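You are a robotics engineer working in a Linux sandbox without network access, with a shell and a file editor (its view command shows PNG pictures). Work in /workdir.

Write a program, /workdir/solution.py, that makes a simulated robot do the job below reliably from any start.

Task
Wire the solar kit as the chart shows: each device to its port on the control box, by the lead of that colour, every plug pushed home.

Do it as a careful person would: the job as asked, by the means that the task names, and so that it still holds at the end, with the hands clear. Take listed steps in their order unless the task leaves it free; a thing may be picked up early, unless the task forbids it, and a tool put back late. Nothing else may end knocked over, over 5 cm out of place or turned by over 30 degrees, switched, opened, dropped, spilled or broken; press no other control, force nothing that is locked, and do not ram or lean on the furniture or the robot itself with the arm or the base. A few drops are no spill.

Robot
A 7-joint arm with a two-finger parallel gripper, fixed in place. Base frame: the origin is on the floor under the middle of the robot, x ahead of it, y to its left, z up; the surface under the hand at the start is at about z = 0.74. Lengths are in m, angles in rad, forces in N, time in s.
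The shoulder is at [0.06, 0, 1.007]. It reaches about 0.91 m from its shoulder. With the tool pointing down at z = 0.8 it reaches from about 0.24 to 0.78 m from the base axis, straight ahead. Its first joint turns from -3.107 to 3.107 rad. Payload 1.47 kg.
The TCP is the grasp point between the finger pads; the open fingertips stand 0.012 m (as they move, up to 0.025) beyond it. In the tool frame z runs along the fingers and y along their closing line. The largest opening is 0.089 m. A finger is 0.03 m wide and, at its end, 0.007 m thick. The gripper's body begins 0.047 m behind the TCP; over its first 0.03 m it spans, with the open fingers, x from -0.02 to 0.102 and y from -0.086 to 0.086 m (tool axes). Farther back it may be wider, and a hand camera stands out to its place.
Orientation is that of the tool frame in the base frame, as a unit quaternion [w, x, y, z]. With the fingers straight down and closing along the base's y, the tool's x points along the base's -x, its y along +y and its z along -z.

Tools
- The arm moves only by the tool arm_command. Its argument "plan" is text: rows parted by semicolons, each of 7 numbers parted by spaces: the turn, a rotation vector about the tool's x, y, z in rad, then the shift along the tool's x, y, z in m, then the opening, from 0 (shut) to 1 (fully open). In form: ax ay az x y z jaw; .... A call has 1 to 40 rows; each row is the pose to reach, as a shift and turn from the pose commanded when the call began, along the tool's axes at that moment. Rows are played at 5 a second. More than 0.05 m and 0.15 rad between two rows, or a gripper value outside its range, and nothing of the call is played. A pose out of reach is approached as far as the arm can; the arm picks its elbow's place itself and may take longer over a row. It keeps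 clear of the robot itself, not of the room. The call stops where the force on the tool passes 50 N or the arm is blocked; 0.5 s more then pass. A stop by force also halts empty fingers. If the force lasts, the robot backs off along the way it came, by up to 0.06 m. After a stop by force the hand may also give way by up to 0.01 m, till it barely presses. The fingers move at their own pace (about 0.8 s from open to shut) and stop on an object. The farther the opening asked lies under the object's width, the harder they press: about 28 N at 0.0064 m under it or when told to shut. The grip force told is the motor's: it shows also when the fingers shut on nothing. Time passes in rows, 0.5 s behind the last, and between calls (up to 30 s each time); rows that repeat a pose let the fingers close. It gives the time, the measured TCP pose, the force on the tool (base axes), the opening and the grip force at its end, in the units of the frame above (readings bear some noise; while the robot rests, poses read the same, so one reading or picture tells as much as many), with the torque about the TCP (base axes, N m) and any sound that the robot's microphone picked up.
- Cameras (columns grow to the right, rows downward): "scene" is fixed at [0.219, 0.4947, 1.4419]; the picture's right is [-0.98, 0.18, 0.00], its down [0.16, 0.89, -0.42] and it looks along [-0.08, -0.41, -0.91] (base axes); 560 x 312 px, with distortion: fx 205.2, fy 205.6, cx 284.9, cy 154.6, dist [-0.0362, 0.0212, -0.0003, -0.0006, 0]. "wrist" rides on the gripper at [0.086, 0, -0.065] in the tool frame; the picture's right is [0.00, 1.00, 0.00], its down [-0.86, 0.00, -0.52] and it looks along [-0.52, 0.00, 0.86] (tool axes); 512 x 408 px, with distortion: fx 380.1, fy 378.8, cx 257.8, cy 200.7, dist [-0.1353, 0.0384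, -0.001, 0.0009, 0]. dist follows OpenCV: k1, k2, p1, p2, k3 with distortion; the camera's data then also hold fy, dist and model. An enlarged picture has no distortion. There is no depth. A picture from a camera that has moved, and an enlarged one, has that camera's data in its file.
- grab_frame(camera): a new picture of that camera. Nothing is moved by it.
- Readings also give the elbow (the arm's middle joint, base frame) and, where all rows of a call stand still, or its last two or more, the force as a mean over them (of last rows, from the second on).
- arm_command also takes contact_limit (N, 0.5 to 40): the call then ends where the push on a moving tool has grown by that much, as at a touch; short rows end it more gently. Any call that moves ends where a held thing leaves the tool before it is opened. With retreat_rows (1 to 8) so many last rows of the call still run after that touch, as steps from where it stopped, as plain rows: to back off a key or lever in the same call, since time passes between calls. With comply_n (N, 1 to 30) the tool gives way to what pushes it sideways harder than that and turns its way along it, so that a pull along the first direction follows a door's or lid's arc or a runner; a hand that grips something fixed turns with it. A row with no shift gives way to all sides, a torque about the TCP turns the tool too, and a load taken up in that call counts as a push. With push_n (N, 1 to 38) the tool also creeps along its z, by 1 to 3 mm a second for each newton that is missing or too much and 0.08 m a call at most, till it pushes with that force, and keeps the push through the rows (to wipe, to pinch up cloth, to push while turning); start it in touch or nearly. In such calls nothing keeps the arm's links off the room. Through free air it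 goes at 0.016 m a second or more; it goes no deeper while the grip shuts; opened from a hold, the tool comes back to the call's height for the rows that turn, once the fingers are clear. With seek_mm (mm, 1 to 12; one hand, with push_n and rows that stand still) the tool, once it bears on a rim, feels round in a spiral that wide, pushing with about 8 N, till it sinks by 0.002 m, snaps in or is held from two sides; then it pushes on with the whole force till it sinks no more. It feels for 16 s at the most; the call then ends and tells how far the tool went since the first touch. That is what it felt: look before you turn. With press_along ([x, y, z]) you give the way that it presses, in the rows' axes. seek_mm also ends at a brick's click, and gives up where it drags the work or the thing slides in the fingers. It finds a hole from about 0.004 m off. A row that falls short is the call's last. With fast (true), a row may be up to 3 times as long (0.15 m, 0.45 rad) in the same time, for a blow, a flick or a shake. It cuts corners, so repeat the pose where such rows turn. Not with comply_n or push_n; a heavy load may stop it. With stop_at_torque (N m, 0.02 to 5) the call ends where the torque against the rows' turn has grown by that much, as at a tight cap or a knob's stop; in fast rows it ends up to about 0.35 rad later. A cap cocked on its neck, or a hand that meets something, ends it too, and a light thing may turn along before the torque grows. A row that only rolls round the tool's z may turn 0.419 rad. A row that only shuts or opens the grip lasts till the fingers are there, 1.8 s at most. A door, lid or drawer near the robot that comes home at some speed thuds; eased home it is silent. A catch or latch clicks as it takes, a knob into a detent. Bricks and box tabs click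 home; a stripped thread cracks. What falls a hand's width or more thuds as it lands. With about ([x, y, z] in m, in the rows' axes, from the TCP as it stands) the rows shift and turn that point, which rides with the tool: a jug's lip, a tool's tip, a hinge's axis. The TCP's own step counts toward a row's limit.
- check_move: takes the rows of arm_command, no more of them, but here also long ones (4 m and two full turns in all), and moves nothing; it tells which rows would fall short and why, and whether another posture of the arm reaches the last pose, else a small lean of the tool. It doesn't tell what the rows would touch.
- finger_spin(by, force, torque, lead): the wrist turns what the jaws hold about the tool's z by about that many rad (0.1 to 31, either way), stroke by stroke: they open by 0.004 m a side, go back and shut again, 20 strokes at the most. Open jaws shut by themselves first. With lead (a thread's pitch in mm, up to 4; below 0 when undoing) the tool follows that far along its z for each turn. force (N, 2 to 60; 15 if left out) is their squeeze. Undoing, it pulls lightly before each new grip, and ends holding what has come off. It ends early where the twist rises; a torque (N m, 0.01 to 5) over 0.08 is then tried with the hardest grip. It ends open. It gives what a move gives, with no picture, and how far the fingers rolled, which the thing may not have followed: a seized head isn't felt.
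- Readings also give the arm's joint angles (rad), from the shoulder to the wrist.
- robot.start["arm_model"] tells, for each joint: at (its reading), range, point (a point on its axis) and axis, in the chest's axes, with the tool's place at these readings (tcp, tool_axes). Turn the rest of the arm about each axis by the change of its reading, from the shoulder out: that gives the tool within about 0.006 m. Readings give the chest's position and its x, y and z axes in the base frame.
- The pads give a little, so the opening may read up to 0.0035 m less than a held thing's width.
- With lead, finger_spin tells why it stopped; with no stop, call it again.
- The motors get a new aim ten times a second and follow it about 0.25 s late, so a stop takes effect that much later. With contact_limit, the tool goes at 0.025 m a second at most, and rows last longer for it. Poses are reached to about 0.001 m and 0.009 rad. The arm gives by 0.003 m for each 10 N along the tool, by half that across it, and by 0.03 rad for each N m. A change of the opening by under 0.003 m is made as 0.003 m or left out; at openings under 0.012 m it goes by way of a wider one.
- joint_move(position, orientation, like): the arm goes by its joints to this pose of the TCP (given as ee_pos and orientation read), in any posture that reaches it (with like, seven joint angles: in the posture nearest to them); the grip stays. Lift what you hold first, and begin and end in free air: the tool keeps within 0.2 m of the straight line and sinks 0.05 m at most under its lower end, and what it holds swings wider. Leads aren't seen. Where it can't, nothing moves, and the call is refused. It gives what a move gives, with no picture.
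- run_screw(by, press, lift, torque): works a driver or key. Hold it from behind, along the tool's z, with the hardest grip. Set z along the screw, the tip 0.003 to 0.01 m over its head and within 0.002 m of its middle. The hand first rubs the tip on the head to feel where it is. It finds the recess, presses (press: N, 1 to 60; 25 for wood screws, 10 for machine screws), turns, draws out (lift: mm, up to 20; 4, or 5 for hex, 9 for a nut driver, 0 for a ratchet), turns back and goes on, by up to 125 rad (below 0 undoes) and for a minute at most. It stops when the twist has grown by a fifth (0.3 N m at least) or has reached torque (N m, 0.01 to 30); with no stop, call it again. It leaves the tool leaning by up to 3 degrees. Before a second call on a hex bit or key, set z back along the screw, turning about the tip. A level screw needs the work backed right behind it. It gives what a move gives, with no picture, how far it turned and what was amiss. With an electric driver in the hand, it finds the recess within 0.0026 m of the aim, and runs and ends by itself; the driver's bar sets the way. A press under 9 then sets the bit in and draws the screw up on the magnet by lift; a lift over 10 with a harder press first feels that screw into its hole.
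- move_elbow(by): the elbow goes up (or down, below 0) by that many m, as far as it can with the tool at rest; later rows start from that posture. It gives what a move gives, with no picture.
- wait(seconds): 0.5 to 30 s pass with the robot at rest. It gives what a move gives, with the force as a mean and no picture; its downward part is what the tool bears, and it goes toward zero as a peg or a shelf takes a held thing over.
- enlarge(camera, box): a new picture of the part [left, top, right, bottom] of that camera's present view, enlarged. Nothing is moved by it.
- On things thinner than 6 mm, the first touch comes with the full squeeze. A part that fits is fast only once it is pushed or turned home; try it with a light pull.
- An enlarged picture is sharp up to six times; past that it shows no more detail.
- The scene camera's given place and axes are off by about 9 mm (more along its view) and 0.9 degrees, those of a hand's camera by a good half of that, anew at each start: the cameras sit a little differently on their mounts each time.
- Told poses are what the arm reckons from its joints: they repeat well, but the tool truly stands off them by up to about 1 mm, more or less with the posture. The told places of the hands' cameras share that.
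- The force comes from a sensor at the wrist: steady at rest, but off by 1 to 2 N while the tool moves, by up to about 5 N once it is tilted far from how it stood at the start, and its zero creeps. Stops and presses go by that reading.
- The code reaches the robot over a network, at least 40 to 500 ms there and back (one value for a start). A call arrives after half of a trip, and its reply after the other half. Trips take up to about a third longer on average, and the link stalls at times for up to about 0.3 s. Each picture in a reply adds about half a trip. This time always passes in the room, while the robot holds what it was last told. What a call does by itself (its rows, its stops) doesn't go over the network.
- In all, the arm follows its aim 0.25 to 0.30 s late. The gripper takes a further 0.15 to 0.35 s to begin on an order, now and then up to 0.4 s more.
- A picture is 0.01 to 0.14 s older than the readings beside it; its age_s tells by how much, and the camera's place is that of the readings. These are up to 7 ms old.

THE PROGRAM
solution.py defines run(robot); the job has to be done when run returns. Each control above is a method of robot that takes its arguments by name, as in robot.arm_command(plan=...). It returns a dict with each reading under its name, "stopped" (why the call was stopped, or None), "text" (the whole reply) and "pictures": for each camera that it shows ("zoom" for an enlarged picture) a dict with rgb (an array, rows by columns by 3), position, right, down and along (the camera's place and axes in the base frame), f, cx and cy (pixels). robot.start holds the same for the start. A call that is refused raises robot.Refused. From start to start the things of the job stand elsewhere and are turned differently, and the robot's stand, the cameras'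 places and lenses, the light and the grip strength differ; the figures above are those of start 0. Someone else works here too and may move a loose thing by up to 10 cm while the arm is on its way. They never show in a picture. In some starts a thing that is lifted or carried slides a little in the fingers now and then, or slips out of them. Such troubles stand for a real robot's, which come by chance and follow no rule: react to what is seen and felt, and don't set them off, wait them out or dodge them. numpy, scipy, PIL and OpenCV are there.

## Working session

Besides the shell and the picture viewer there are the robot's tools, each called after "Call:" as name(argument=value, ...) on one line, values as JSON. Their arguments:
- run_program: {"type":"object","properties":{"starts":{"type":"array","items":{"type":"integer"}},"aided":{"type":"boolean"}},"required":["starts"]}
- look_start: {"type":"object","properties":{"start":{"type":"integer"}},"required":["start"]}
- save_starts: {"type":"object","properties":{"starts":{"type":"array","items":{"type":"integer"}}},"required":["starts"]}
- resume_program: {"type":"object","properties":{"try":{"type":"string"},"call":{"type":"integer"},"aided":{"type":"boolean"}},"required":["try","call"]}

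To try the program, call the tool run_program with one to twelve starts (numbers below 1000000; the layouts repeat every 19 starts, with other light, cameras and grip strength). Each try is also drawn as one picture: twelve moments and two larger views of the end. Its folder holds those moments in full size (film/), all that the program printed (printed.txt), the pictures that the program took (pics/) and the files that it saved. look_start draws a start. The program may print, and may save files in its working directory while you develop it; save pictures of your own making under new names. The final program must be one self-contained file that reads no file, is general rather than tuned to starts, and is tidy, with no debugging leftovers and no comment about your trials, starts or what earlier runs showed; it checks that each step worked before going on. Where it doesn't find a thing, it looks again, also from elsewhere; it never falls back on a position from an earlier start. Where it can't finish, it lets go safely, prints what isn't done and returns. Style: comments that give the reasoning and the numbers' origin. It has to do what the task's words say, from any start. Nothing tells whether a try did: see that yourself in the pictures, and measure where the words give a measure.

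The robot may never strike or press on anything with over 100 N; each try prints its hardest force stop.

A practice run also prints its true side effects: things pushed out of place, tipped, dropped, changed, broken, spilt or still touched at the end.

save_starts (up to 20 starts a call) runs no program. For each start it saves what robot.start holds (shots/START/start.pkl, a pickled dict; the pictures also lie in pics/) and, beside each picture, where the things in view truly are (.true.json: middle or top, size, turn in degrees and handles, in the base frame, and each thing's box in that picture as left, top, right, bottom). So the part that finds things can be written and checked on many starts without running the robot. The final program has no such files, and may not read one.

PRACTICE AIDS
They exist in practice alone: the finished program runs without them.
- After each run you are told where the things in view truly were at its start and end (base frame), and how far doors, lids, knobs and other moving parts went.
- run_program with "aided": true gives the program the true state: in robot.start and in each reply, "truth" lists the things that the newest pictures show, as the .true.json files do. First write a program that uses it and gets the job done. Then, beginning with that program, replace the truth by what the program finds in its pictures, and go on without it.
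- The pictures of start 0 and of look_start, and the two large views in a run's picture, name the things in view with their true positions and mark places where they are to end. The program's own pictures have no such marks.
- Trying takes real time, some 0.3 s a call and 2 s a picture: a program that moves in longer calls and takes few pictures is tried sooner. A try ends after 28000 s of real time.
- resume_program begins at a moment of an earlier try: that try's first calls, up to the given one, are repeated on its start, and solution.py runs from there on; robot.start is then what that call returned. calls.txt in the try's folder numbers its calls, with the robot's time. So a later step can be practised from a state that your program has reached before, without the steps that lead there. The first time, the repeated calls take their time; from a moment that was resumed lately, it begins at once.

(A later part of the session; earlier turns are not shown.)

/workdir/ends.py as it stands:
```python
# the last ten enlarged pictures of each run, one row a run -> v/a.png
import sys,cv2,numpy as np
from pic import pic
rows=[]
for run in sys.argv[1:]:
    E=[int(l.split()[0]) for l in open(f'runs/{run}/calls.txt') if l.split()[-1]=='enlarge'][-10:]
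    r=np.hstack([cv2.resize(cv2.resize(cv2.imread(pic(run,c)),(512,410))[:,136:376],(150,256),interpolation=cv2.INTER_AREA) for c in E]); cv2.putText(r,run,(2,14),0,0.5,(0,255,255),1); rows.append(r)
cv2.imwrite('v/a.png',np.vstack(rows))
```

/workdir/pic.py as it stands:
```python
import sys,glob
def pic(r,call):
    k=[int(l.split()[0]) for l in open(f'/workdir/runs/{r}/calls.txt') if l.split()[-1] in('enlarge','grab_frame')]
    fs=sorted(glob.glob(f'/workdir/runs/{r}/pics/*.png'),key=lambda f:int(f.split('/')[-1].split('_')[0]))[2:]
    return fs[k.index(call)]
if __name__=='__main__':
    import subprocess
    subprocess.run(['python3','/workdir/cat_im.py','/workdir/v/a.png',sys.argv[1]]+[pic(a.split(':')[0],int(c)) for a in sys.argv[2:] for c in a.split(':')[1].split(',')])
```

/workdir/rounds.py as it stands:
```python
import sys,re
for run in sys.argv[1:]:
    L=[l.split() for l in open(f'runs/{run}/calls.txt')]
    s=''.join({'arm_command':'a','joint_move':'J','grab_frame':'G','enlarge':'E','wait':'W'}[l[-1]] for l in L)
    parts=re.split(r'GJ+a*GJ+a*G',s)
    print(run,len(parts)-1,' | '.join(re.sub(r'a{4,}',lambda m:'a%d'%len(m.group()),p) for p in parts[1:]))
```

View /workdir/v/a.png

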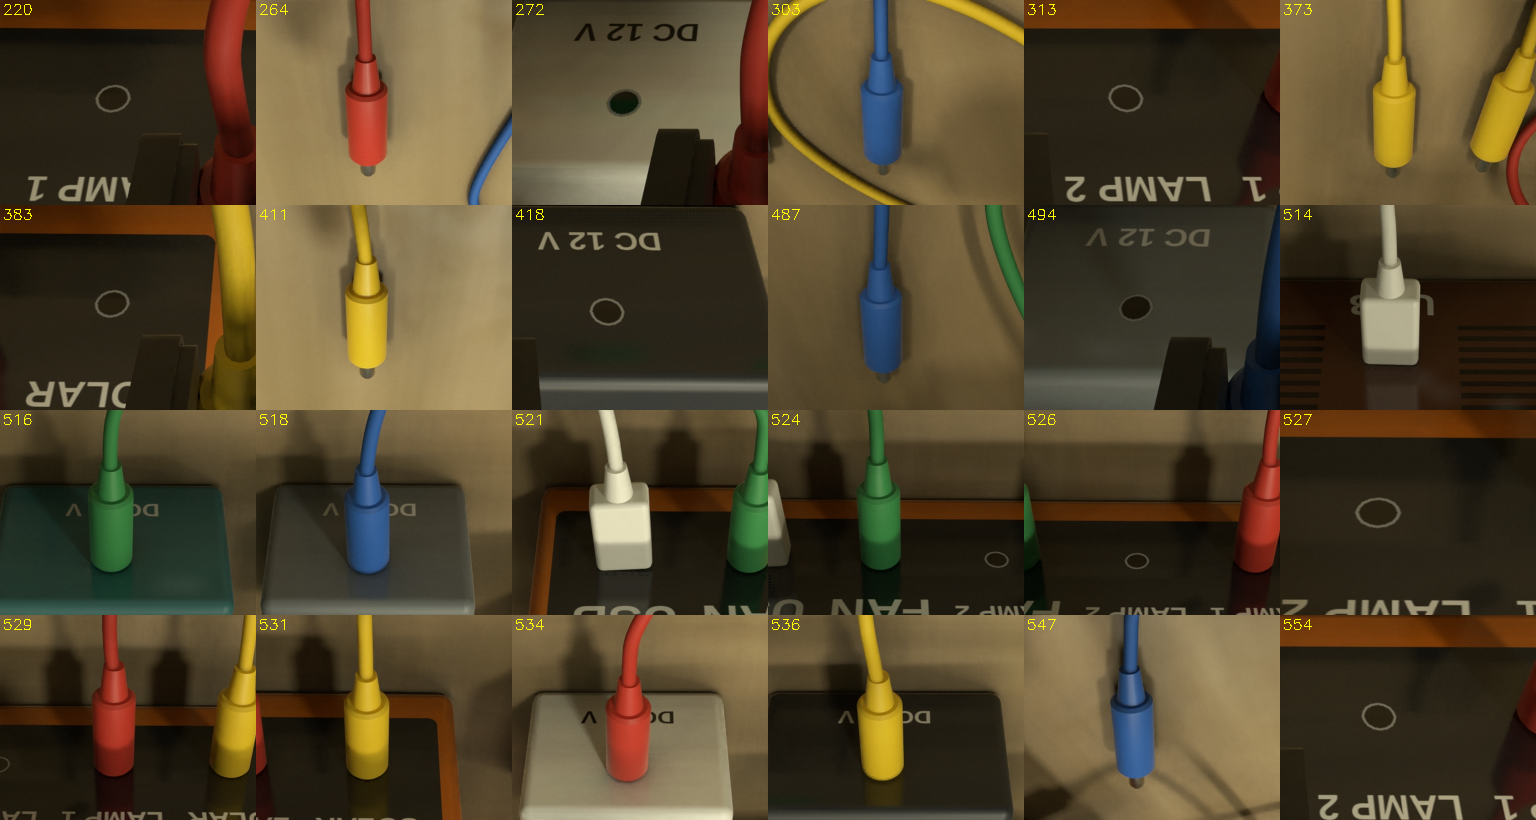

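Call:
run_program(starts=[110,111,112,113,114,115,287])

```text
start 110: the program ran to its end; ended at 1393 s after 571 calls; force stops 0; side effects: none; picture: runs/057_start110/film.png
truly, at the start (base frame, m): yellow lead middle [0.13, 0.578, 0.742]; yellow plug middle [0.211, 0.465, 0.746], turned -135.0 degrees; yellow plug middle [0.243, 0.497, 0.746], turned -135.0 degrees; red lead middle [0.409, 0.167, 0.742]; red plug middle [0.342, 0.289, 0.746], turned 19.0 degrees; red plug middle [0.384, 0.304, 0.746], turned 19.0 degrees; blue lead middle [0.047, 0.481, 0.742]; blue plug middle [0.097, 0.351, 0.746], turned -150.0 degrees; blue plug middle [0.136, 0.373, 0.746], turned -150.0 degrees; green lead middle [0.233, 0.47, 0.743]; green plug middle [0.327, 0.368, 0.746], turned -127.0 degrees; green plug middle [0.354, 0.404, 0.746], turned -127.0 degrees; white lead middle [0.398, 0.257, 0.746]; white plug middle [0.264, 0.282, 0.745], turned 74.0 degrees; white plug middle [0.276, 0.325, 0.745], turned 74.0 degrees; control box middle [0.427, 0.542, 0.793], turned -48.0 degrees
truly, at the end (base frame, m): yellow lead middle [0.163, 0.532, 0.752]; yellow plug middle [0.324, 0.552, 0.776], turned -48.0 degrees; yellow plug middle [0.156, 0.679, 0.776], turned 135.0 degrees; red lead middle [0.232, 0.45, 0.752]; red plug middle [0.241, 0.594, 0.776], turned -45.0 degrees; red plug middle [0.35, 0.524, 0.776], turned -48.0 degrees; blue lead middle [0.332, 0.341, 0.757]; blue plug middle [0.481, 0.353, 0.777], turned -42.0 degrees; blue plug middle [0.376, 0.496, 0.776], turned -47.0 degrees; green lead middle [0.401, 0.286, 0.755]; green plug middle [0.402, 0.467, 0.776], turned -47.0 degrees; green plug middle [0.558, 0.276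, 0.776], turned 134.0 degrees; white lead middle [0.482, 0.25, 0.75]; white plug middle [0.428, 0.438, 0.776], turned -44.0 degrees; white plug middle [0.65, 0.184, 0.776], turned 135.0 degrees

start 111: the program ran to its end; ended at 1570 s after 638 calls; force stops 0; side effects: none; picture: runs/057_start111/film.png
truly, at the start (base frame, m): yellow lead middle [0.444, 0.012, 0.742]; yellow plug middle [0.42, -0.125, 0.746], turned 179.0 degrees; yellow plug middle [0.465, -0.126, 0.746], turned 179.0 degrees; red lead middle [0.421, -0.244, 0.743]; red plug middle [0.326, -0.144, 0.746], turned 31.0 degrees; red plug middle [0.363, -0.116, 0.746], turned 34.0 degrees; blue lead middle [0.258, 0.183, 0.742]; blue plug middle [0.283, 0.046, 0.746], turned -160.0 degrees; blue plug middle [0.325, 0.061, 0.746], turned -160.0 degrees; green lead middle [0.525, 0.144, 0.742]; green plug middle [0.487, 0.015, 0.746], turned 163.0 degrees; green plug middle [0.53, 0.002, 0.746], turned 163.0 degrees; white lead middle [0.438, -0.338, 0.744]; white plug middle [0.46, -0.2, 0.746], turned -18.0 degrees; white plug middle [0.505, -0.216, 0.746], turned -19.0 degrees
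truly, at the end (base frame, m): yellow lead middle [0.433, 0.103, 0.753]; yellow plug middle [0.563, 0.009, 0.776], turned -83.0 degrees; yellow plug middle [0.54, 0.22, 0.776], turned 91.0 degrees; red lead middle [0.431, -0.002, 0.757]; red plug middle [0.568, -0.029, 0.777], turned -88.0 degrees; red plug middle [0.539, 0.1, 0.777], turned 91.0 degrees; blue lead middle [0.467, -0.162, 0.752]; blue plug middle [0.573, -0.067, 0.776], turned -82.0 degrees; blue plug middle [0.541, -0.24, 0.777], turned 91.0 degrees; green lead middle [0.532, -0.271, 0.762]; green plug middle [0.578, -0.105, 0.776], turned -82.0 degrees; green plug middle [0.54, -0.35, 0.777], turned -89.0 degrees; white lead middle [0.476, -0.315, 0.75]; white plug middle [0.583, -0.144, 0.776], turned -78.0 degrees; white plug middle [0.54, -0.48, 0.776], turned 91.0 degrees

start 112: the program ran to its end; ended at 1076 s after 416 calls; force stops 0; side effects: none; picture: runs/057_start112/film.png
truly, at the start (base frame, m): yellow lead middle [0.103, 0.541, 0.742]; yellow plug middle [0.19, 0.432, 0.746], turned -132.0 degrees; yellow plug middle [0.22, 0.466, 0.746], turned -132.0 degrees; red lead middle [0.433, 0.102, 0.743]; red plug middle [0.323, 0.194, 0.746], turned 45.0 degrees; red plug middle [0.352, 0.209, 0.747], turned 44.0 degrees; blue lead middle [0.048, 0.398, 0.742]; blue plug middle [0.17, 0.33, 0.746], turned -109.0 degrees; blue plug middle [0.185, 0.373, 0.746], turned -109.0 degrees; green lead middle [0.275, 0.541, 0.742]; green plug middle [0.331, 0.421, 0.746], turned -159.0 degrees; green plug middle [0.373, 0.438, 0.746], turned -159.0 degrees; white lead middle [0.422, 0.18, 0.743]; white plug middle [0.362, 0.301, 0.745], turned 22.0 degrees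; white plug middle [0.392, 0.318, 0.745], turned 16.0 degrees
truly, at the end (base frame, m): yellow lead middle [0.192, 0.51, 0.753]; yellow plug middle [0.351, 0.488, 0.776], turned -38.0 degrees; yellow plug middle [0.192, 0.643, 0.777], turned 136.0 degrees; red lead middle [0.252, 0.434, 0.761]; red plug middle [0.38, 0.464, 0.776], turned 142.0 degrees; red plug middle [0.276, 0.559, 0.776], turned 135.0 degrees; blue lead middle [0.433, 0.308, 0.765]; blue plug middle [0.41, 0.441, 0.777], turned -39.0 degrees; blue plug middle [0.516, 0.318, 0.777], turned 134.0 degrees; green lead middle [0.494, 0.289, 0.758]; green plug middle [0.44, 0.417, 0.776], turned -38.0 degrees; green plug middle [0.595, 0.241, 0.776], turned 135.0 degrees; white lead middle [0.55, 0.232, 0.757]; white plug middle [0.471, 0.394, 0.776], turned -36.0 degrees; white plug middle [0.686, 0.148, 0.776], turned -43.0 degrees

start 113: the program ran to its end; ended at 1585 s after 745 calls; force stops 0; side effects: none; picture: runs/057_start113/film.png
truly, at the start (base frame, m): yellow lead middle [0.252, 0.509, 0.744]; yellow plug middle [0.307, 0.379, 0.746], turned -148.0 degrees; yellow plug middle [0.337, 0.403, 0.747], turned -149.0 degrees; red lead middle [0.57, -0.014, 0.742]; red plug middle [0.491, 0.101, 0.746], turned 25.0 degrees; red plug middle [0.532, 0.12, 0.746], turned 25.0 degrees; blue lead middle [0.249, 0.409, 0.742]; blue plug middle [0.302, 0.28, 0.746], turned -148.0 degrees; blue plug middle [0.34, 0.304, 0.746], turned -148.0 degrees; green lead middle [0.34, 0.461, 0.742]; green plug middle [0.452, 0.378, 0.746], turned -118.0 degrees; green plug middle [0.472, 0.418, 0.746], turned -118.0 degrees; white lead middle [0.67, 0.198, 0.742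]; white plug middle [0.545, 0.235, 0.745], turned 80.0 degrees; white plug middle [0.553, 0.279, 0.745], turned 80.0 degrees
truly, at the end (base frame, m): yellow lead middle [0.334, 0.534, 0.751]; yellow plug middle [0.297, 0.608, 0.776], turned 135.0 degrees; yellow plug middle [0.473, 0.474, 0.776], turned -40.0 degrees; red lead middle [0.368, 0.486, 0.77]; red plug middle [0.503, 0.45, 0.776], turned -40.0 degrees; red plug middle [0.382, 0.522, 0.777], turned 137.0 degrees; blue lead middle [0.529, 0.283, 0.767]; blue plug middle [0.533, 0.426, 0.776], turned -39.0 degrees; blue plug middle [0.622, 0.283, 0.777], turned 132.0 degrees; green lead middle [0.619, 0.253, 0.763]; green plug middle [0.562, 0.402, 0.776], turned -39.0 degrees; green plug middle [0.7, 0.206, 0.776], turned 134.0 degrees; white lead middle [0.639, 0.175, 0.762]; white plug middle [0.791, 0.114, 0.776], turned -48.0 degrees; white plug middle [0.592, 0.377, 0.776], turned 145.0 degrees

start 114: the program ran to its end; ended at 1416 s after 696 calls; force stops 0; side effects: none; picture: runs/057_start114/film.png
truly, at the start (base frame, m): yellow lead middle [0.466, 0.361, 0.742]; yellow plug middle [0.433, 0.225, 0.747], turned 176.0 degrees; yellow plug middle [0.478, 0.222, 0.747], turned 176.0 degrees; red lead middle [0.416, -0.225, 0.743]; red plug middle [0.327, -0.114, 0.747], turned 29.0 degrees; red plug middle [0.368, -0.097, 0.747], turned 32.0 degrees; blue lead middle [0.269, 0.205, 0.742]; blue plug middle [0.293, 0.068, 0.746], turned -161.0 degrees; blue plug middle [0.336, 0.083, 0.746], turned -161.0 degrees; green lead middle [0.491, 0.258, 0.743]; green plug middle [0.411, 0.145, 0.746], turned -168.0 degrees; green plug middle [0.455, 0.155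, 0.746], turned -168.0 degrees; white lead middle [0.373, -0.1, 0.743]; white plug middle [0.385, 0.038, 0.745], turned -14.0 degrees; white plug middle [0.429, 0.027, 0.745], turned -14.0 degrees; control box middle [0.613, 0.119, 0.793], turned -99.0 degrees
truly, at the end (base frame, m): yellow lead middle [0.444, 0.317, 0.755]; yellow plug middle [0.544, 0.21, 0.775], turned 80.0 degrees; yellow plug middle [0.539, 0.419, 0.776], turned -89.0 degrees; red lead middle [0.486, 0.287, 0.764]; red plug middle [0.54, 0.299, 0.777], turned 80.0 degrees; red plug middle [0.539, 0.172, 0.776], turned 82.0 degrees; blue lead middle [0.442, 0.007, 0.761]; blue plug middle [0.533, 0.134, 0.776], turned -96.0 degrees; blue plug middle [0.54, -0.04, 0.775], turned 91.0 degrees; green lead middle [0.433, -0.039, 0.757]; green plug middle [0.528, 0.096, 0.776], turned -97.0 degrees; green plug middle [0.54, -0.15, 0.776], turned 89.0 degrees; white lead middle [0.462, -0.101, 0.77]; white plug middle [0.522, 0.058, 0.776], turned -96.0 degrees; white plug middle [0.539, -0.279, 0.777], turned -92.0 degrees; control box middle [0.602, 0.125, 0.793], turned -98.0 degrees

start 115: the program ran to its end; ended at 2020 s after 886 calls; force stops 0; side effects: none; picture: runs/057_start115/film.png
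truly, at the start (base frame, m): yellow lead middle [0.474, 0.184, 0.742]; yellow plug middle [0.387, 0.075, 0.746], turned 151.0 degrees; yellow plug middle [0.426, 0.053, 0.746], turned 151.0 degrees; red lead middle [0.383, -0.136, 0.743]; red plug middle [0.296, -0.029, 0.746], turned 37.0 degrees; red plug middle [0.332, -0.006, 0.746], turned 30.0 degrees; blue lead middle [0.331, 0.355, 0.742]; blue plug middle [0.295, 0.22, 0.746], turned 174.0 degrees; blue plug middle [0.34, 0.216, 0.746], turned 174.0 degrees; green lead middle [0.523, 0.344, 0.761]; green plug middle [0.46, 0.228, 0.746], turned 152.0 degrees; green plug middle [0.502, 0.209, 0.746], turned 154.0 degrees; white lead middle [0.445, -0.18, 0.743]; white plug middle [0.479, -0.045, 0.745], turned -24.0 degrees; white plug middle [0.52, -0.064, 0.745], turned -23.0 degrees; control box middle [0.605, 0.129, 0.793], turned -85.0 degrees
truly, at the end (base frame, m): yellow lead middle [0.416, 0.332, 0.749]; yellow plug middle [0.526, 0.202, 0.75], turned -129.0 degrees; yellow plug middle [0.54, 0.42, 0.777], turned -114.0 degrees; red lead middle [0.488, 0.279, 0.753]; red plug middle [0.538, 0.166, 0.775], turned 88.0 degrees; red plug middle [0.54, 0.3, 0.776], turned 92.0 degrees; blue lead middle [0.445, 0.017, 0.775]; blue plug middle [0.538, 0.128, 0.776], turned -89.0 degrees; blue plug middle [0.539, -0.04, 0.777], turned 90.0 degrees; green lead middle [0.427, -0.01, 0.758]; green plug middle [0.54, -0.15, 0.776], turned 93.0 degrees; green plug middle [0.539, 0.09, 0.776], turned -89.0 degrees; white lead middle [0.445, -0.118, 0.752]; white plug middle [0.539, 0.05, 0.776], turned -84.0 degrees; white plug middle [0.54, -0.279, 0.776], turned 88.0 degrees; control box middle [0.609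, 0.129, 0.793], turned -89.0 degrees
Not done: the yellow lead is not pushed home in the SOLAR port.

start 287: the program ran to its end; ended at 1321 s after 560 calls; force stops 0; side effects: none; picture: runs/057_start287/film.png
truly, at the start (base frame, m): yellow lead middle [0.224, 0.468, 0.742]; yellow plug middle [0.307, 0.356, 0.746], turned -134.0 degrees; yellow plug middle [0.338, 0.389, 0.746], turned -134.0 degrees; red lead middle [0.499, 0.171, 0.744]; red plug middle [0.361, 0.168, 0.746], turned 81.0 degrees; red plug middle [0.363, 0.19, 0.746], turned 93.0 degrees; blue lead middle [0.074, 0.46, 0.742]; blue plug middle [0.158, 0.348, 0.746], turned -134.0 degrees; blue plug middle [0.189, 0.381, 0.746], turned -134.0 degrees; green lead middle [0.281, 0.55, 0.742]; green plug middle [0.352, 0.43, 0.746], turned -140.0 degrees; green plug middle [0.386, 0.459, 0.746], turned -140.0 degrees; white lead middle [0.477, 0.231, 0.744]; white plug middle [0.39, 0.335, 0.745], turned 32.0 degrees; white plug middle [0.425, 0.363, 0.745], turned 29.0 degrees
truly, at the end (base frame, m): yellow lead middle [0.233, 0.517, 0.752]; yellow plug middle [0.398, 0.532, 0.776], turned -57.0 degrees; yellow plug middle [0.227, 0.679, 0.776], turned 137.0 degrees; red lead middle [0.308, 0.536, 0.754]; red plug middle [0.42, 0.5, 0.777], turned -55.0 degrees; red plug middle [0.311, 0.594, 0.777], turned 135.0 degrees; blue lead middle [0.416, 0.31, 0.756]; blue plug middle [0.551, 0.353, 0.776], turned -44.0 degrees; blue plug middle [0.441, 0.469, 0.775], turned -55.0 degrees; green lead middle [0.468, 0.281, 0.76]; green plug middle [0.462, 0.437, 0.775], turned -56.0 degrees; green plug middle [0.629, 0.276, 0.776], turned -52.0 degrees; white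 lead middle [0.361, 0.377, 0.753]; white plug middle [0.495, 0.359, 0.745], turned 87.0 degrees; white plug middle [0.482, 0.406, 0.775], turned -58.0 degrees; control box middle [0.499, 0.508, 0.793], turned -56.0 degrees
Not done: the white lead is not in the radio.
```

```bash
cd /workdir; R=$(ls -d runs/057_* | xargs -n1 basename); python3 rounds.py $R; python3 ends.py 057_start110 057_start111 057_start112 057_start113 057_start114
```

```text
057_start110 17 aJEa6WaaEa17Ja | aJJEa7Ea22Ja | aJEa6WaaEa17JJa | aJEa6Ea20Ja | aJEa6WaaEa18Ja | aJJEa7Ea22Ja | aJEa6WaaEa21Ja | aJJa5Ja | aJJa10Ja | aJJa7Ja | aJJa10Ja | aJJa10Ja | aJJEa5Ea20Ja | aJJEa6WaaEa19JJa | aJa10Ja | aJa10Ja | aJJEa6Ea20JJEJEJEJJEaJJEJEJEJEJEJEa
057_start111 20 aJJEa6WaaEa18Ja | aJJEa7Ea22Ja | aJJa5Wa6Ja | aJJEa6WaaEa17Ja | aJJa10Ja | aJJEa6Ea19Ja | aJEa6WaaEa15Ja | aJJEa6Ea20Ja | aJEa6WaaEa16Ja | aJa10Ja | aJJa9Ja | aJJEa7EaEa24Ja | aJJa10Ja | aJa6Wa6Ja | aJJa6Wa6Ja | aJJa6Wa6Ja | aJa10Ja | aJa6Wa6Ja | aJJEa6WaaEa18Ja | aJJEa6Ea18JEJEJEJJEJJEJEJEJEaJJEJEa
057_start112 10 aJJEa6WaaEa19Ja | aJJEa7Ea16Ja | aJEa6WaaEa16Ja | aJJEa6Ea18Ja | aJEa6WaaEa17Ja | aJJEa7Ea18Ja | aJEa6WaaEa16Ja | aJJEa7Ea18Ja | aJEa6WaaEa18Ja | aJJEa6Ea20JJEJEJEJEJEJEJEJEJJEJEa
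057_start113 13 aJJEa6WaaEa263J | JGaJJEa6WaaEa15Ja | aJJEa6Ea18Ja | aJEa6WaaEa18Ja | aJJEa7Ea17Ja | aJJEa6WaaEa18Ja | aJJa12Ja | aJJEa6WaaEa18Ja | aJJEa6Ea18Ja | aJa10Ja | aJEa6Ea20Ja | aJEa6WaaEa18Ja | aJEa6Ea22JJEJEJEJEJJEJEJEJEJJEJEa
057_start114 18 aJEa6WaaEa18Ja | aJJa9Ja | aJJa9Ja | aJJa9Ja | aJEa6WaaEa19Ja | aJJEa6Ea19Ja | aJEa6WaaEa19Ja | aJJa9Ja | aJJEa6Ea20Ja | aJa6Wa6Ja | aJEa6WaaEa19Ja | aJJEa7Ea20Ja | aJa10Ja | aJa10Ja | aJa10Ja | aJEa7Ea45Ja | aJEa6WaaEa103Ja | aJJEa7Ea23JJEJEJEJJEJEJEJEJEJEJEa
057_start115 13 aJJEa6WaaEa17Ja | aJJEa6Ea28Ja | aJa5Wa6Ja | aJEa6WaaEa19Ja | aJEa6Ea18Ja | aJEa6WaaEa19Ja | aJJEa6Ea36Ja | aJJa6Wa6Ja | aJJEa6WaaEa17Ja | aJJEa6Ea18Ja | aJJa10Ja | aJJEa6WaaEa29JJaEa31Ja | aJJEa5Ea70JJEJEJEJJEJEJEJJEJEJEJEJEaJa18JJa19JJEJEJEJJEJEJEJJEJEJEJEJEaJa19JJEJEJEJJEJEJEJJEJEJEJEJEaJa19JJEJEJEJJEJEJEJJEJEJEJEJEaJa19JJEJEJEJJEJEJEJJEJEJEJEJEaJa19JJEJEJEJJEJEJEJJEJEJEJEJEaJa19
057_start287 19 aJEa6WaaEa17Ja | aJa10Ja | aJEa6Ea16Ja | aJEa6WaaEa16Ja | aJJEa7Ea21Ja | aJEa6WaaEa24Ja | aJa9Ja | aJEa6Ea19Ja | aJJa6Wa6Ja | aJJEa6EaEa40Ja | aJEa6WaaEa27JaEa21Ja | aJJEa6Ea19Ja | J | aJJa5Ja | J | J | aJJa5Ja | J | aJJEJEJEJEJJEJEJEJEJEJEa
```

View /workdir/v/a.png

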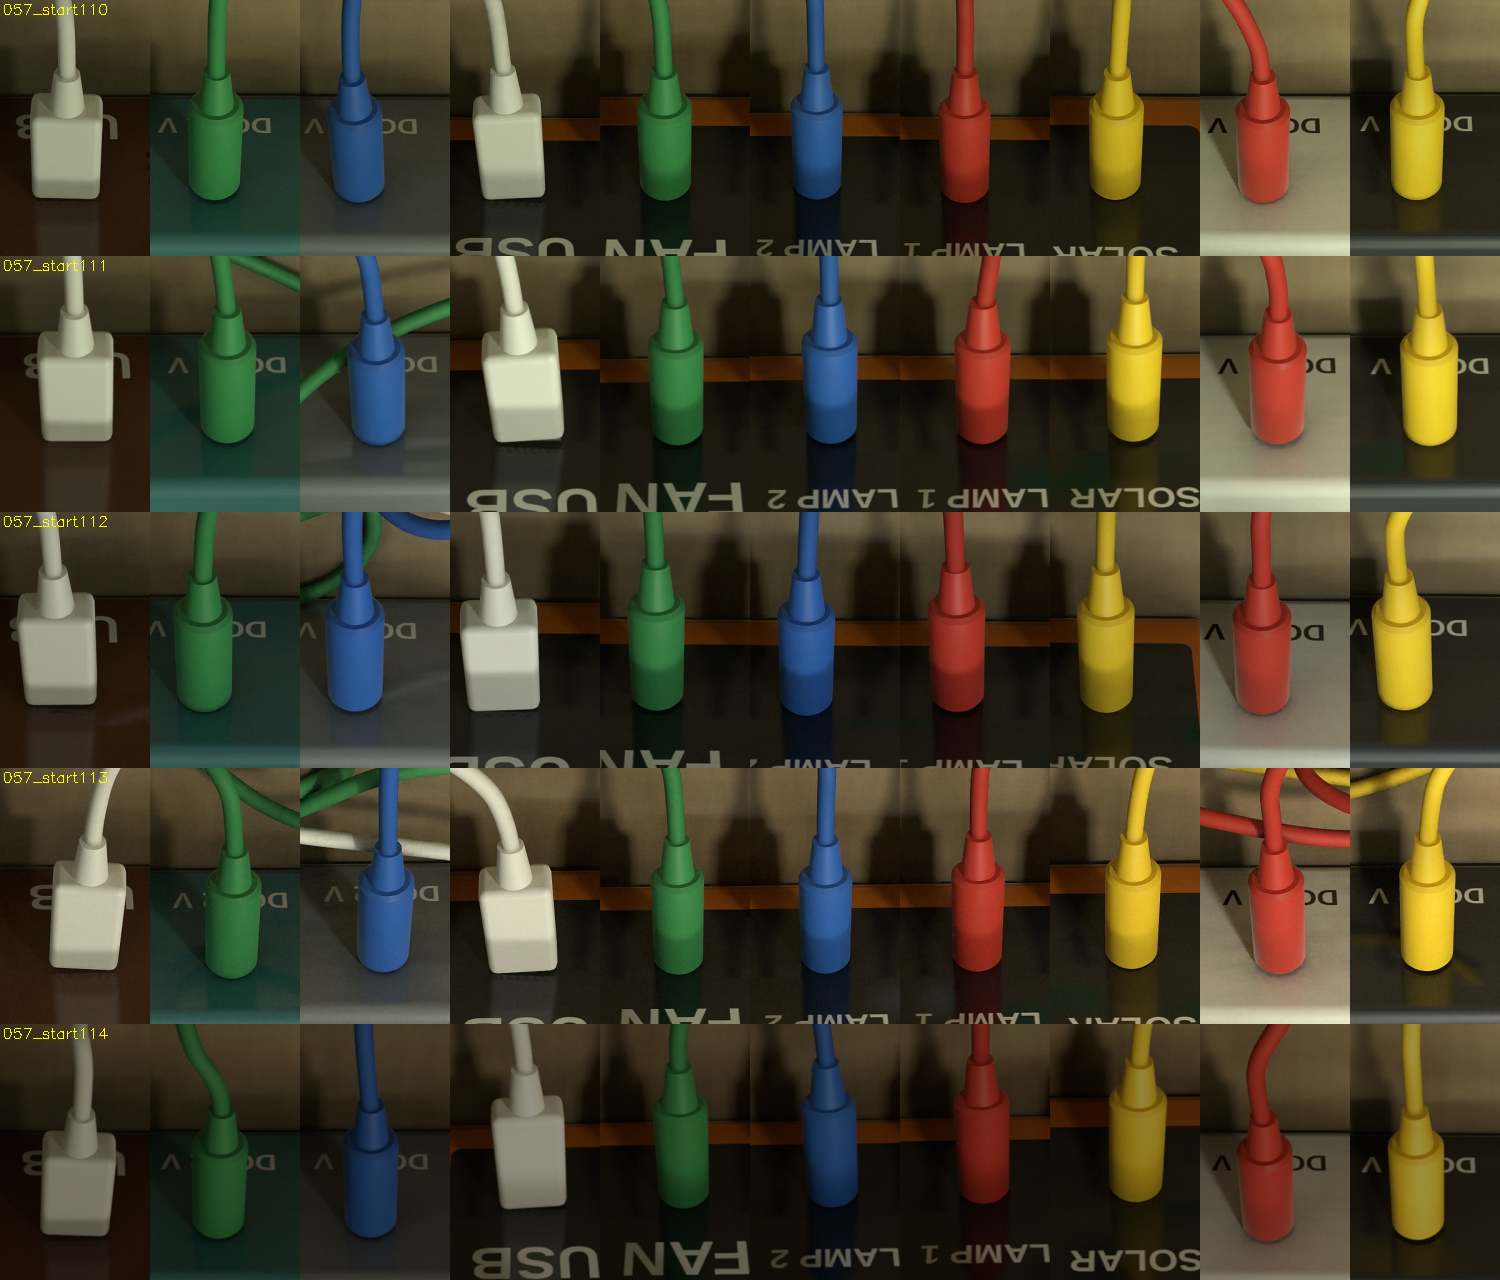

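```bash
cd /workdir && python3 - <<'EOF'
import cv2,numpy as np
from pic import pic
run='057_start115'
E=[int(l.split()[0]) for l in open(f'runs/{run}/calls.txt') if l.split()[-1]=='enlarge']
print(E)
i=len(E)-66
sel=E[i-8:i+16]
T=[]
for c in sel:
    im=cv2.resize(cv2.imread(pic(run,c)),(256,205),interpolation=cv2.INTER_AREA); cv2.putText(im,str(c),(2,14),0,0.5,(0,255,255),1); T.append(im)
cv2.imwrite('v/b.png',np.vstack([np.hstack(T[i:i+6]) for i in range(0,24,6)]))
EOF
python3 t40.py 057_start287 0.44,0.485,45 11,12,13,15 1; sed -n 110,313p src/plan.py
```

```text
[5, 8, 11, 15, 17, 19, 21, 23, 34, 44, 72, 79, 139, 149, 178, 185, 213, 223, 253, 260, 331, 341, 370, 377, 428, 438, 471, 514, 520, 593, 595, 597, 600, 602, 604, 607, 609, 611, 613, 615, 659, 661, 663, 666, 668, 670, 673, 675, 677, 679, 681, 705, 707, 709, 712, 714, 716, 719, 721, 723, 725, 727, 751, 753, 755, 758, 760, 762, 765, 767, 769, 771, 773, 797, 799, 801, 804, 806, 808, 811, 813, 815, 817, 819, 843, 845, 847, 850, 852, 854, 857, 859, 861, 863, 865]
            tries = 0
            for out in (0.0, 0.04, 0.08, 0.13, 0.19):
                bow = UP * rise - heading(self.kit.yaw) * out
                way = [(hold.p, hold.R), (top + at_level(bow, 0) / 4, hold.R)] + [
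                    (top + (end - top) * t + bow * np.sin(np.pi * t) ** 0.7, turn(UP * swing * t) @ hold.R)
                    for t in (0.25, 0.5, 0.75)] + [(end, R), (p, R)]
                if tries < 2 and self.arm.clearance(way, hold.width) > 0.003:
                    if self.arm.can_follow([hold.raised(0.08), *way, *then]):
                        return way
                    tries += 1
        return None

    def way_to(self, plug, socket):
        """The way on which the plug, taken in the firm hold, goes straight to this socket, or None."""
        hold = firm_hold(plug.colour, plug.middle, plug.yaw)
        if not self.fits(hold):
            return None
        return self.route(plug.colour, hold, *waiting_pose(socket), CARRY, [home_pose(socket)])

    def crowding(self, colour, places, yaws):
        """How much of the other leads lies where this lead's plug would land, to within the 2 cm that it strays."""
        clutter = np.float32(self.table.others(colour) > 0.4)
        return (3 * self.share(clutter, patch((-0.04, 0.035), 0.025)[::3], places, yaws)
                + 2 * self.share(clutter, patch((-0.06, 0.06), 0.045)[::7], places, yaws)
                + np.abs(self.kit.uv(places)[0] + 0.15))

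    def hoist(self, plug, hold, landing, end, yaw, then=()):
        """(lift, rest): hoists the whole lead clear and pays it out again. None if the arm can't.

        A lead that is drawn straight from under another stays linked with it, and the two then tug at the box.
        Paid out from above it lies on top of all others: its far plug at the landing, and the hand at `end`
        with this plug pointing along yaw. All of it is done over the table's middle, in case anything falls.
        """
        (u, v), travel = self.kit.uv(plug.cord[:40].mean(0)), bearing(end - landing)
        middle = self.kit.point(np.clip(u, -0.17, -0.13), np.clip(v, -0.28, 0.24), TABLE + 0.3)
        flip = wrap(bearing(-hold.R[:, 0]) - plug.yaw)

        def leaning(p, pointing, share=1.0):
            """Far out, the hand gets to the top only if it leans outwards."""
            lean = share * np.clip((np.hypot(*p[:2]) - 0.42) * 5, 0, 0.8)
            return p, turn(-left_of(bearing(p)) * lean) @ tool(pointing + flip)

        # Paid out straight behind the hand, the cord gets no twist, and the far plug comes to lie flat; the
        # lean twists it by as much as it is. Where the joints don't allow this, a round plug may land any way up.
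        # A plug that is held on its edge makes the lead hang a quarter turn off, so that is paid out crosswise.
        lean = np.clip((np.hypot(*landing[:2]) - 0.42) * 5, 0, 0.8) * np.sin(travel - bearing(landing))
        for part, off in (((1.0, np.pi / 2), (1.0, -np.pi / 2)) if plug.on_edge else
                          ((1.0, 0), (0.7, 0)) if plug.colour == USB_LEAD else ((1.0, 0), (0.5, 0), (0.0, 0))):
            aside = wrap(travel + off - yaw)
            pointing = yaw + part * (aside + lean)
            # The cord hangs 4 cm behind the hand. The way down bulges, so that the far plug tips over towards the hand.
            above, top = at_level(landing + heading(pointing) * 0.04, HOIST), at_level(middle, HOIST)
            down = [leaning(above, pointing)] + [
                leaning(at_level(above + (end - above) * across, end[2] + (HOIST - 0.04 - end[2]) * high),
                        yaw + part * (aside * still + lean * (1 - across)), 1 - across)
                for across, high, still in ((0, 1, 1), (0.47, 0.8, 1), (0.83, 0.42, 0.5))]
            down.append((end, turn(UP * (yaw - plug.yaw)) @ hold.R))
            short = wrap(pointing - plug.yaw)
            for swing in (short, short - np.sign(short) * 2 * np.pi):
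                turned = [leaning(top + (above - top) * way, plug.yaw + swing * t)
                          for way, t in ((0, 0.2), (0.3, 0.45), (0.6, 0.7))]
                lift, rest = [(hold.p, hold.R), hold.raised(0.04), (middle, hold.R), turned[0]], turned[1:] + down
                if (self.arm.clearance(lift + rest, hold.width) > 0.003
                        and self.arm.can_follow([hold.raised(0.08), *lift, *rest, *then])):
                    log('    landing', np.array(self.kit.uv(landing)), 'swing %.1f part %.1f' % (swing, part))
                    return lift, rest
        return None

    def hoist_to(self, plug, socket, other):
        """The hoist that brings a lead's first plug to this socket and lays the second ready for the other."""
        kit, hold = self.kit, firm_hold(plug.colour, plug.middle, plug.yaw)
        before, places = waiting_pose(socket)[0], self.landings(plug.colour)
        span, yaws = np.linalg.norm((places - before)[:, :2], axis=1), bearing(places - before)
        # The free plug lands on the side of its own socket, so that the lead will make a plain loop.
        side = np.sign((other.place - socket.place) @ left_of(kit.yaw))
        cost = (self.crowding(plug.colour, places, yaws) + np.abs(span - 0.32)
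                + 5 * np.maximum(np.abs(span - 0.31) - 0.08, 0)
                + 10 * (side * (places - socket.place) @ left_of(kit.yaw) < 0.15))
        for k in spread_out(places, cost, 5 * self.fits(hold)):
            if self.way_to(Plug(plug.colour, at_level(places[k], plug.middle[2]), yaws[k], 0), other):
                way = self.hoist(plug, hold, places[k], before, socket.yaw, [home_pose(socket)])
                if way:
                    return way
        return None

    def lay_out(self, plug, holds):
        """(hold, lift, rest) that hoists a loose lead and lays it out with both plugs in the open.

        They are put 38 cm apart: with more slack, the bend that every lead keeps in its middle would curl into a loop.
        """
        places = self.landings(plug.colour)
        cost = self.crowding(plug.colour, places, np.full(len(places), self.kit.yaw + np.pi / 2))
        for hold in itertools.islice(holds, 4):
            for k in spread_out(places, cost, 2):
                j = np.argmin(cost + 3 * np.abs(np.linalg.norm(places - places[k], axis=1) - 0.38))
                for far, near in ((places[j], places[k]), (places[k], places[j])):
                    swing = turn(UP * (bearing(near - far) - plug.yaw))
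                    end = replace(hold, p=at_level(near + swing @ (hold.p - plug.middle), hold.p[2]), R=swing @ hold.R)
                    way = self.fits(end) and self.hoist(plug, hold, far, end.raised(0.07)[0], bearing(near - far),
                                                        [end.raised(0)])
                    if way:
                        return hold, *way
        return None

    def body_holds(self, plug):
        """Upright fingers that stop just above the cords take a plug by its upper half."""
        thick = self.table.clutter(plug.colour, plug.cord[:8], plug)[1]
        width = plug_height(plug.colour) if plug.on_edge else plug_width(plug.colour)
        jaw = plug_width(plug.colour) + 0.008
        for along, flip in itertools.product((0, -0.008, 0.008), (0, np.pi)):
            point, R = plug.middle + heading(plug.yaw) * along, tool(plug.yaw + flip)
            hold = Hold(standing(point, R, jaw), R, jaw, width, CORD + 0.0003)
            if self.fits(hold) and self.share(thick, finger_zone((-0.016, 0.016), width, jaw), point, plug.yaw) < 0.02:
                yield hold

    def cord_holds(self, colour, cord, indices, plug=None):
        """Holds on the cord at those of its points where it lies alone."""
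        for k in indices:
            stretch = cord[max(k - 6, 0):k + 7]
            yaw, anything = bearing(stretch[0] - stretch[-1]), self.table.clutter(colour, stretch, plug)[0]
            point = stretch[2:-2].mean(0)
            if self.share(anything, finger_zone((-0.016, 0.016), 0, 0.016), point, yaw) < 0.02:
                for flip in (0, np.pi):
                    hold = Hold(standing(point, tool(yaw + flip), 0.016), tool(yaw + flip), 0.016, CORD)
                    if self.fits(hold):
                        yield hold

    def landings(self, colour):
        """Places in the open middle of the table that the lead reaches."""
        kit, anchor = self.kit, self.anchor(colour)
        places = np.array([kit.point(u, v) for u in np.arange(-0.24, -0.07, 0.01)
                           for v in np.arange(-0.36, 0.33, 0.01)])
        places = places[(np.hypot(*places[:, :2].T) > 0.3) & (kit.gaps(places + UP * 0.03) > 0.04)]
        return places if anchor is None else places[np.linalg.norm(places - anchor, axis=1) < LEAD_LENGTH - 0.1]

    def move_plug(self, plug, holds, sockets, roll=0.0):
        """(hold, way) that lays the plug where the firm hold can take it and bring it to one of the sockets.

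        A plug that is rolled over is also drawn well out: a slack cord can arch, and that would set it on edge again.
        """
        # The cord is springy: a plug stays as it is laid only if it points away from where its cord lies,
        # and if it has been drawn there rather than pushed.
        pivot = plug.cord[30] if len(plug.cord) > 30 else plug.middle - heading(plug.yaw) * 0.14
        places = self.landings(plug.colour)
        yaws = bearing(places - pivot) + wrap(plug.yaw - bearing(plug.middle - pivot)) / 2
        moved, pushed = (np.linalg.norm(places - plug.middle, axis=1),
                         np.linalg.norm(plug.middle - pivot) - np.linalg.norm(places - pivot, axis=1))
        clutter = self.table.clutter(plug.colour, plug.cord[:30], plug)[0]
        cost = (moved + (moved < 0.025) + 2 * np.maximum(pushed, 0)
                + 3 * self.share(clutter, patch((-0.026, 0.022), 0.022)[::3], places, yaws)
                + self.share(clutter, patch((-0.04, 0.034), 0.034)[::7], places, yaws))
        if roll:
            cost += 3 * np.maximum(0.33 - np.linalg.norm(places - self.anchor(plug.colour), axis=1), 0)
        for hold in itertools.islice(holds, 4):
            order, tries = np.argsort(cost)[:400], 0
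            while len(order) and tries < 4:
                k, order = order[0], order[1:]
                laid = Plug(plug.colour, at_level(places[k], plug.middle[2]), yaws[k], 0)
                swing = turn(heading(yaws[k]) * roll) @ turn(UP * (yaws[k] - plug.yaw))
                firm = firm_hold(plug.colour, laid.middle, laid.yaw)
                end = replace(hold, p=laid.middle + swing @ (hold.p - plug.middle), R=swing @ hold.R,
                              jaw=hold.jaw + 0.01)
                if self.fits(end) and self.fits(replace(firm, jaw=firm.jaw + 0.025)):
                    way = self.route(plug.colour, hold, end.p, end.R, hold.p[2] + 0.045)
                    if way and any(self.way_to(laid, socket) for socket in sockets):
                        return hold, way
                    # What the joints refuse at one place they mostly refuse near it too.
                    order, tries = order[np.linalg.norm(places[order] - places[k], axis=1) > 0.06], tries + 1
        return None

    def drag_cord(self, colour, cord, holds):
        """(hold, way) that draws the cord's first point, and what hangs on it, after the hand into the open."""
        places = self.landings(colour)
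        middle = np.linalg.norm(places - self.kit.point(-0.16, 0), axis=1)
        for hold in itertools.islice(holds, 6):
            drawn = np.linalg.norm(places - cord[0], axis=1) - np.linalg.norm(hold.p - cord[0])
            cost = 2 * np.abs(drawn - 0.08) + 0.5 * np.linalg.norm(places - hold.p, axis=1) + 0.5 * middle
            for k in np.argsort(cost)[:100:20]:
                end = replace(hold, p=at_level(places[k], hold.p[2]), jaw=hold.jaw + 0.01)
                way = self.fits(end) and self.route(colour, hold, end.p, end.R, hold.p[2] + 0.08)
                if way:
                    return hold, way
        return None

    def rake(self, plug):
        """(hold, pull): shut fingers, slanted away from the kit, go down behind the cord and draw it out."""
        kit, best = self.kit, (np.inf, None)
        anything, thick = self.table.clutter(plug.colour, plug.cord[:25], plug)
        distance = kit.gaps(plug.middle + UP * 0.05)
        for k, side in itertools.product(range(4, min(len(plug.cord) - 3, 14), 3), (-1, 1)):
            yaw = bearing(plug.cord[k - 3] - plug.cord[k + 3])
            inward = left_of(yaw) * np.sign(left_of(yaw) @ heading(kit.yaw))
            R = tool(bearing(inward) - side * np.pi / 2, 0, side * 0.6)
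            edge = at_level(plug.cord[k] + inward * 0.007, TABLE)
            hold = Hold(edge - R @ (0, -side * 0.007, TIP), R, 0.0, 0.0)
            pull = -inward * np.clip(0.085 - distance + 0.002 * k, 0.03, 0.07)
            track = patch((-0.008, np.linalg.norm(pull) + 0.012), 0.017)
            cost = (0.002 * k + self.share(anything, track, edge, bearing(pull))
                    + 3 * self.share(thick, track, edge, bearing(pull)))
            way = [(hold.p + UP * 0.08 + pull / 2, R), hold.raised(0.03), hold.raised(0), (hold.p + pull, R)]
            if (cost < best[0] and inward @ heading(kit.yaw) > 0.5 and self.arm.clearance(way, 0) > 0.002
                    and self.arm.can_follow(way)):
                best = cost, (hold, pull)
        return best[1]
```

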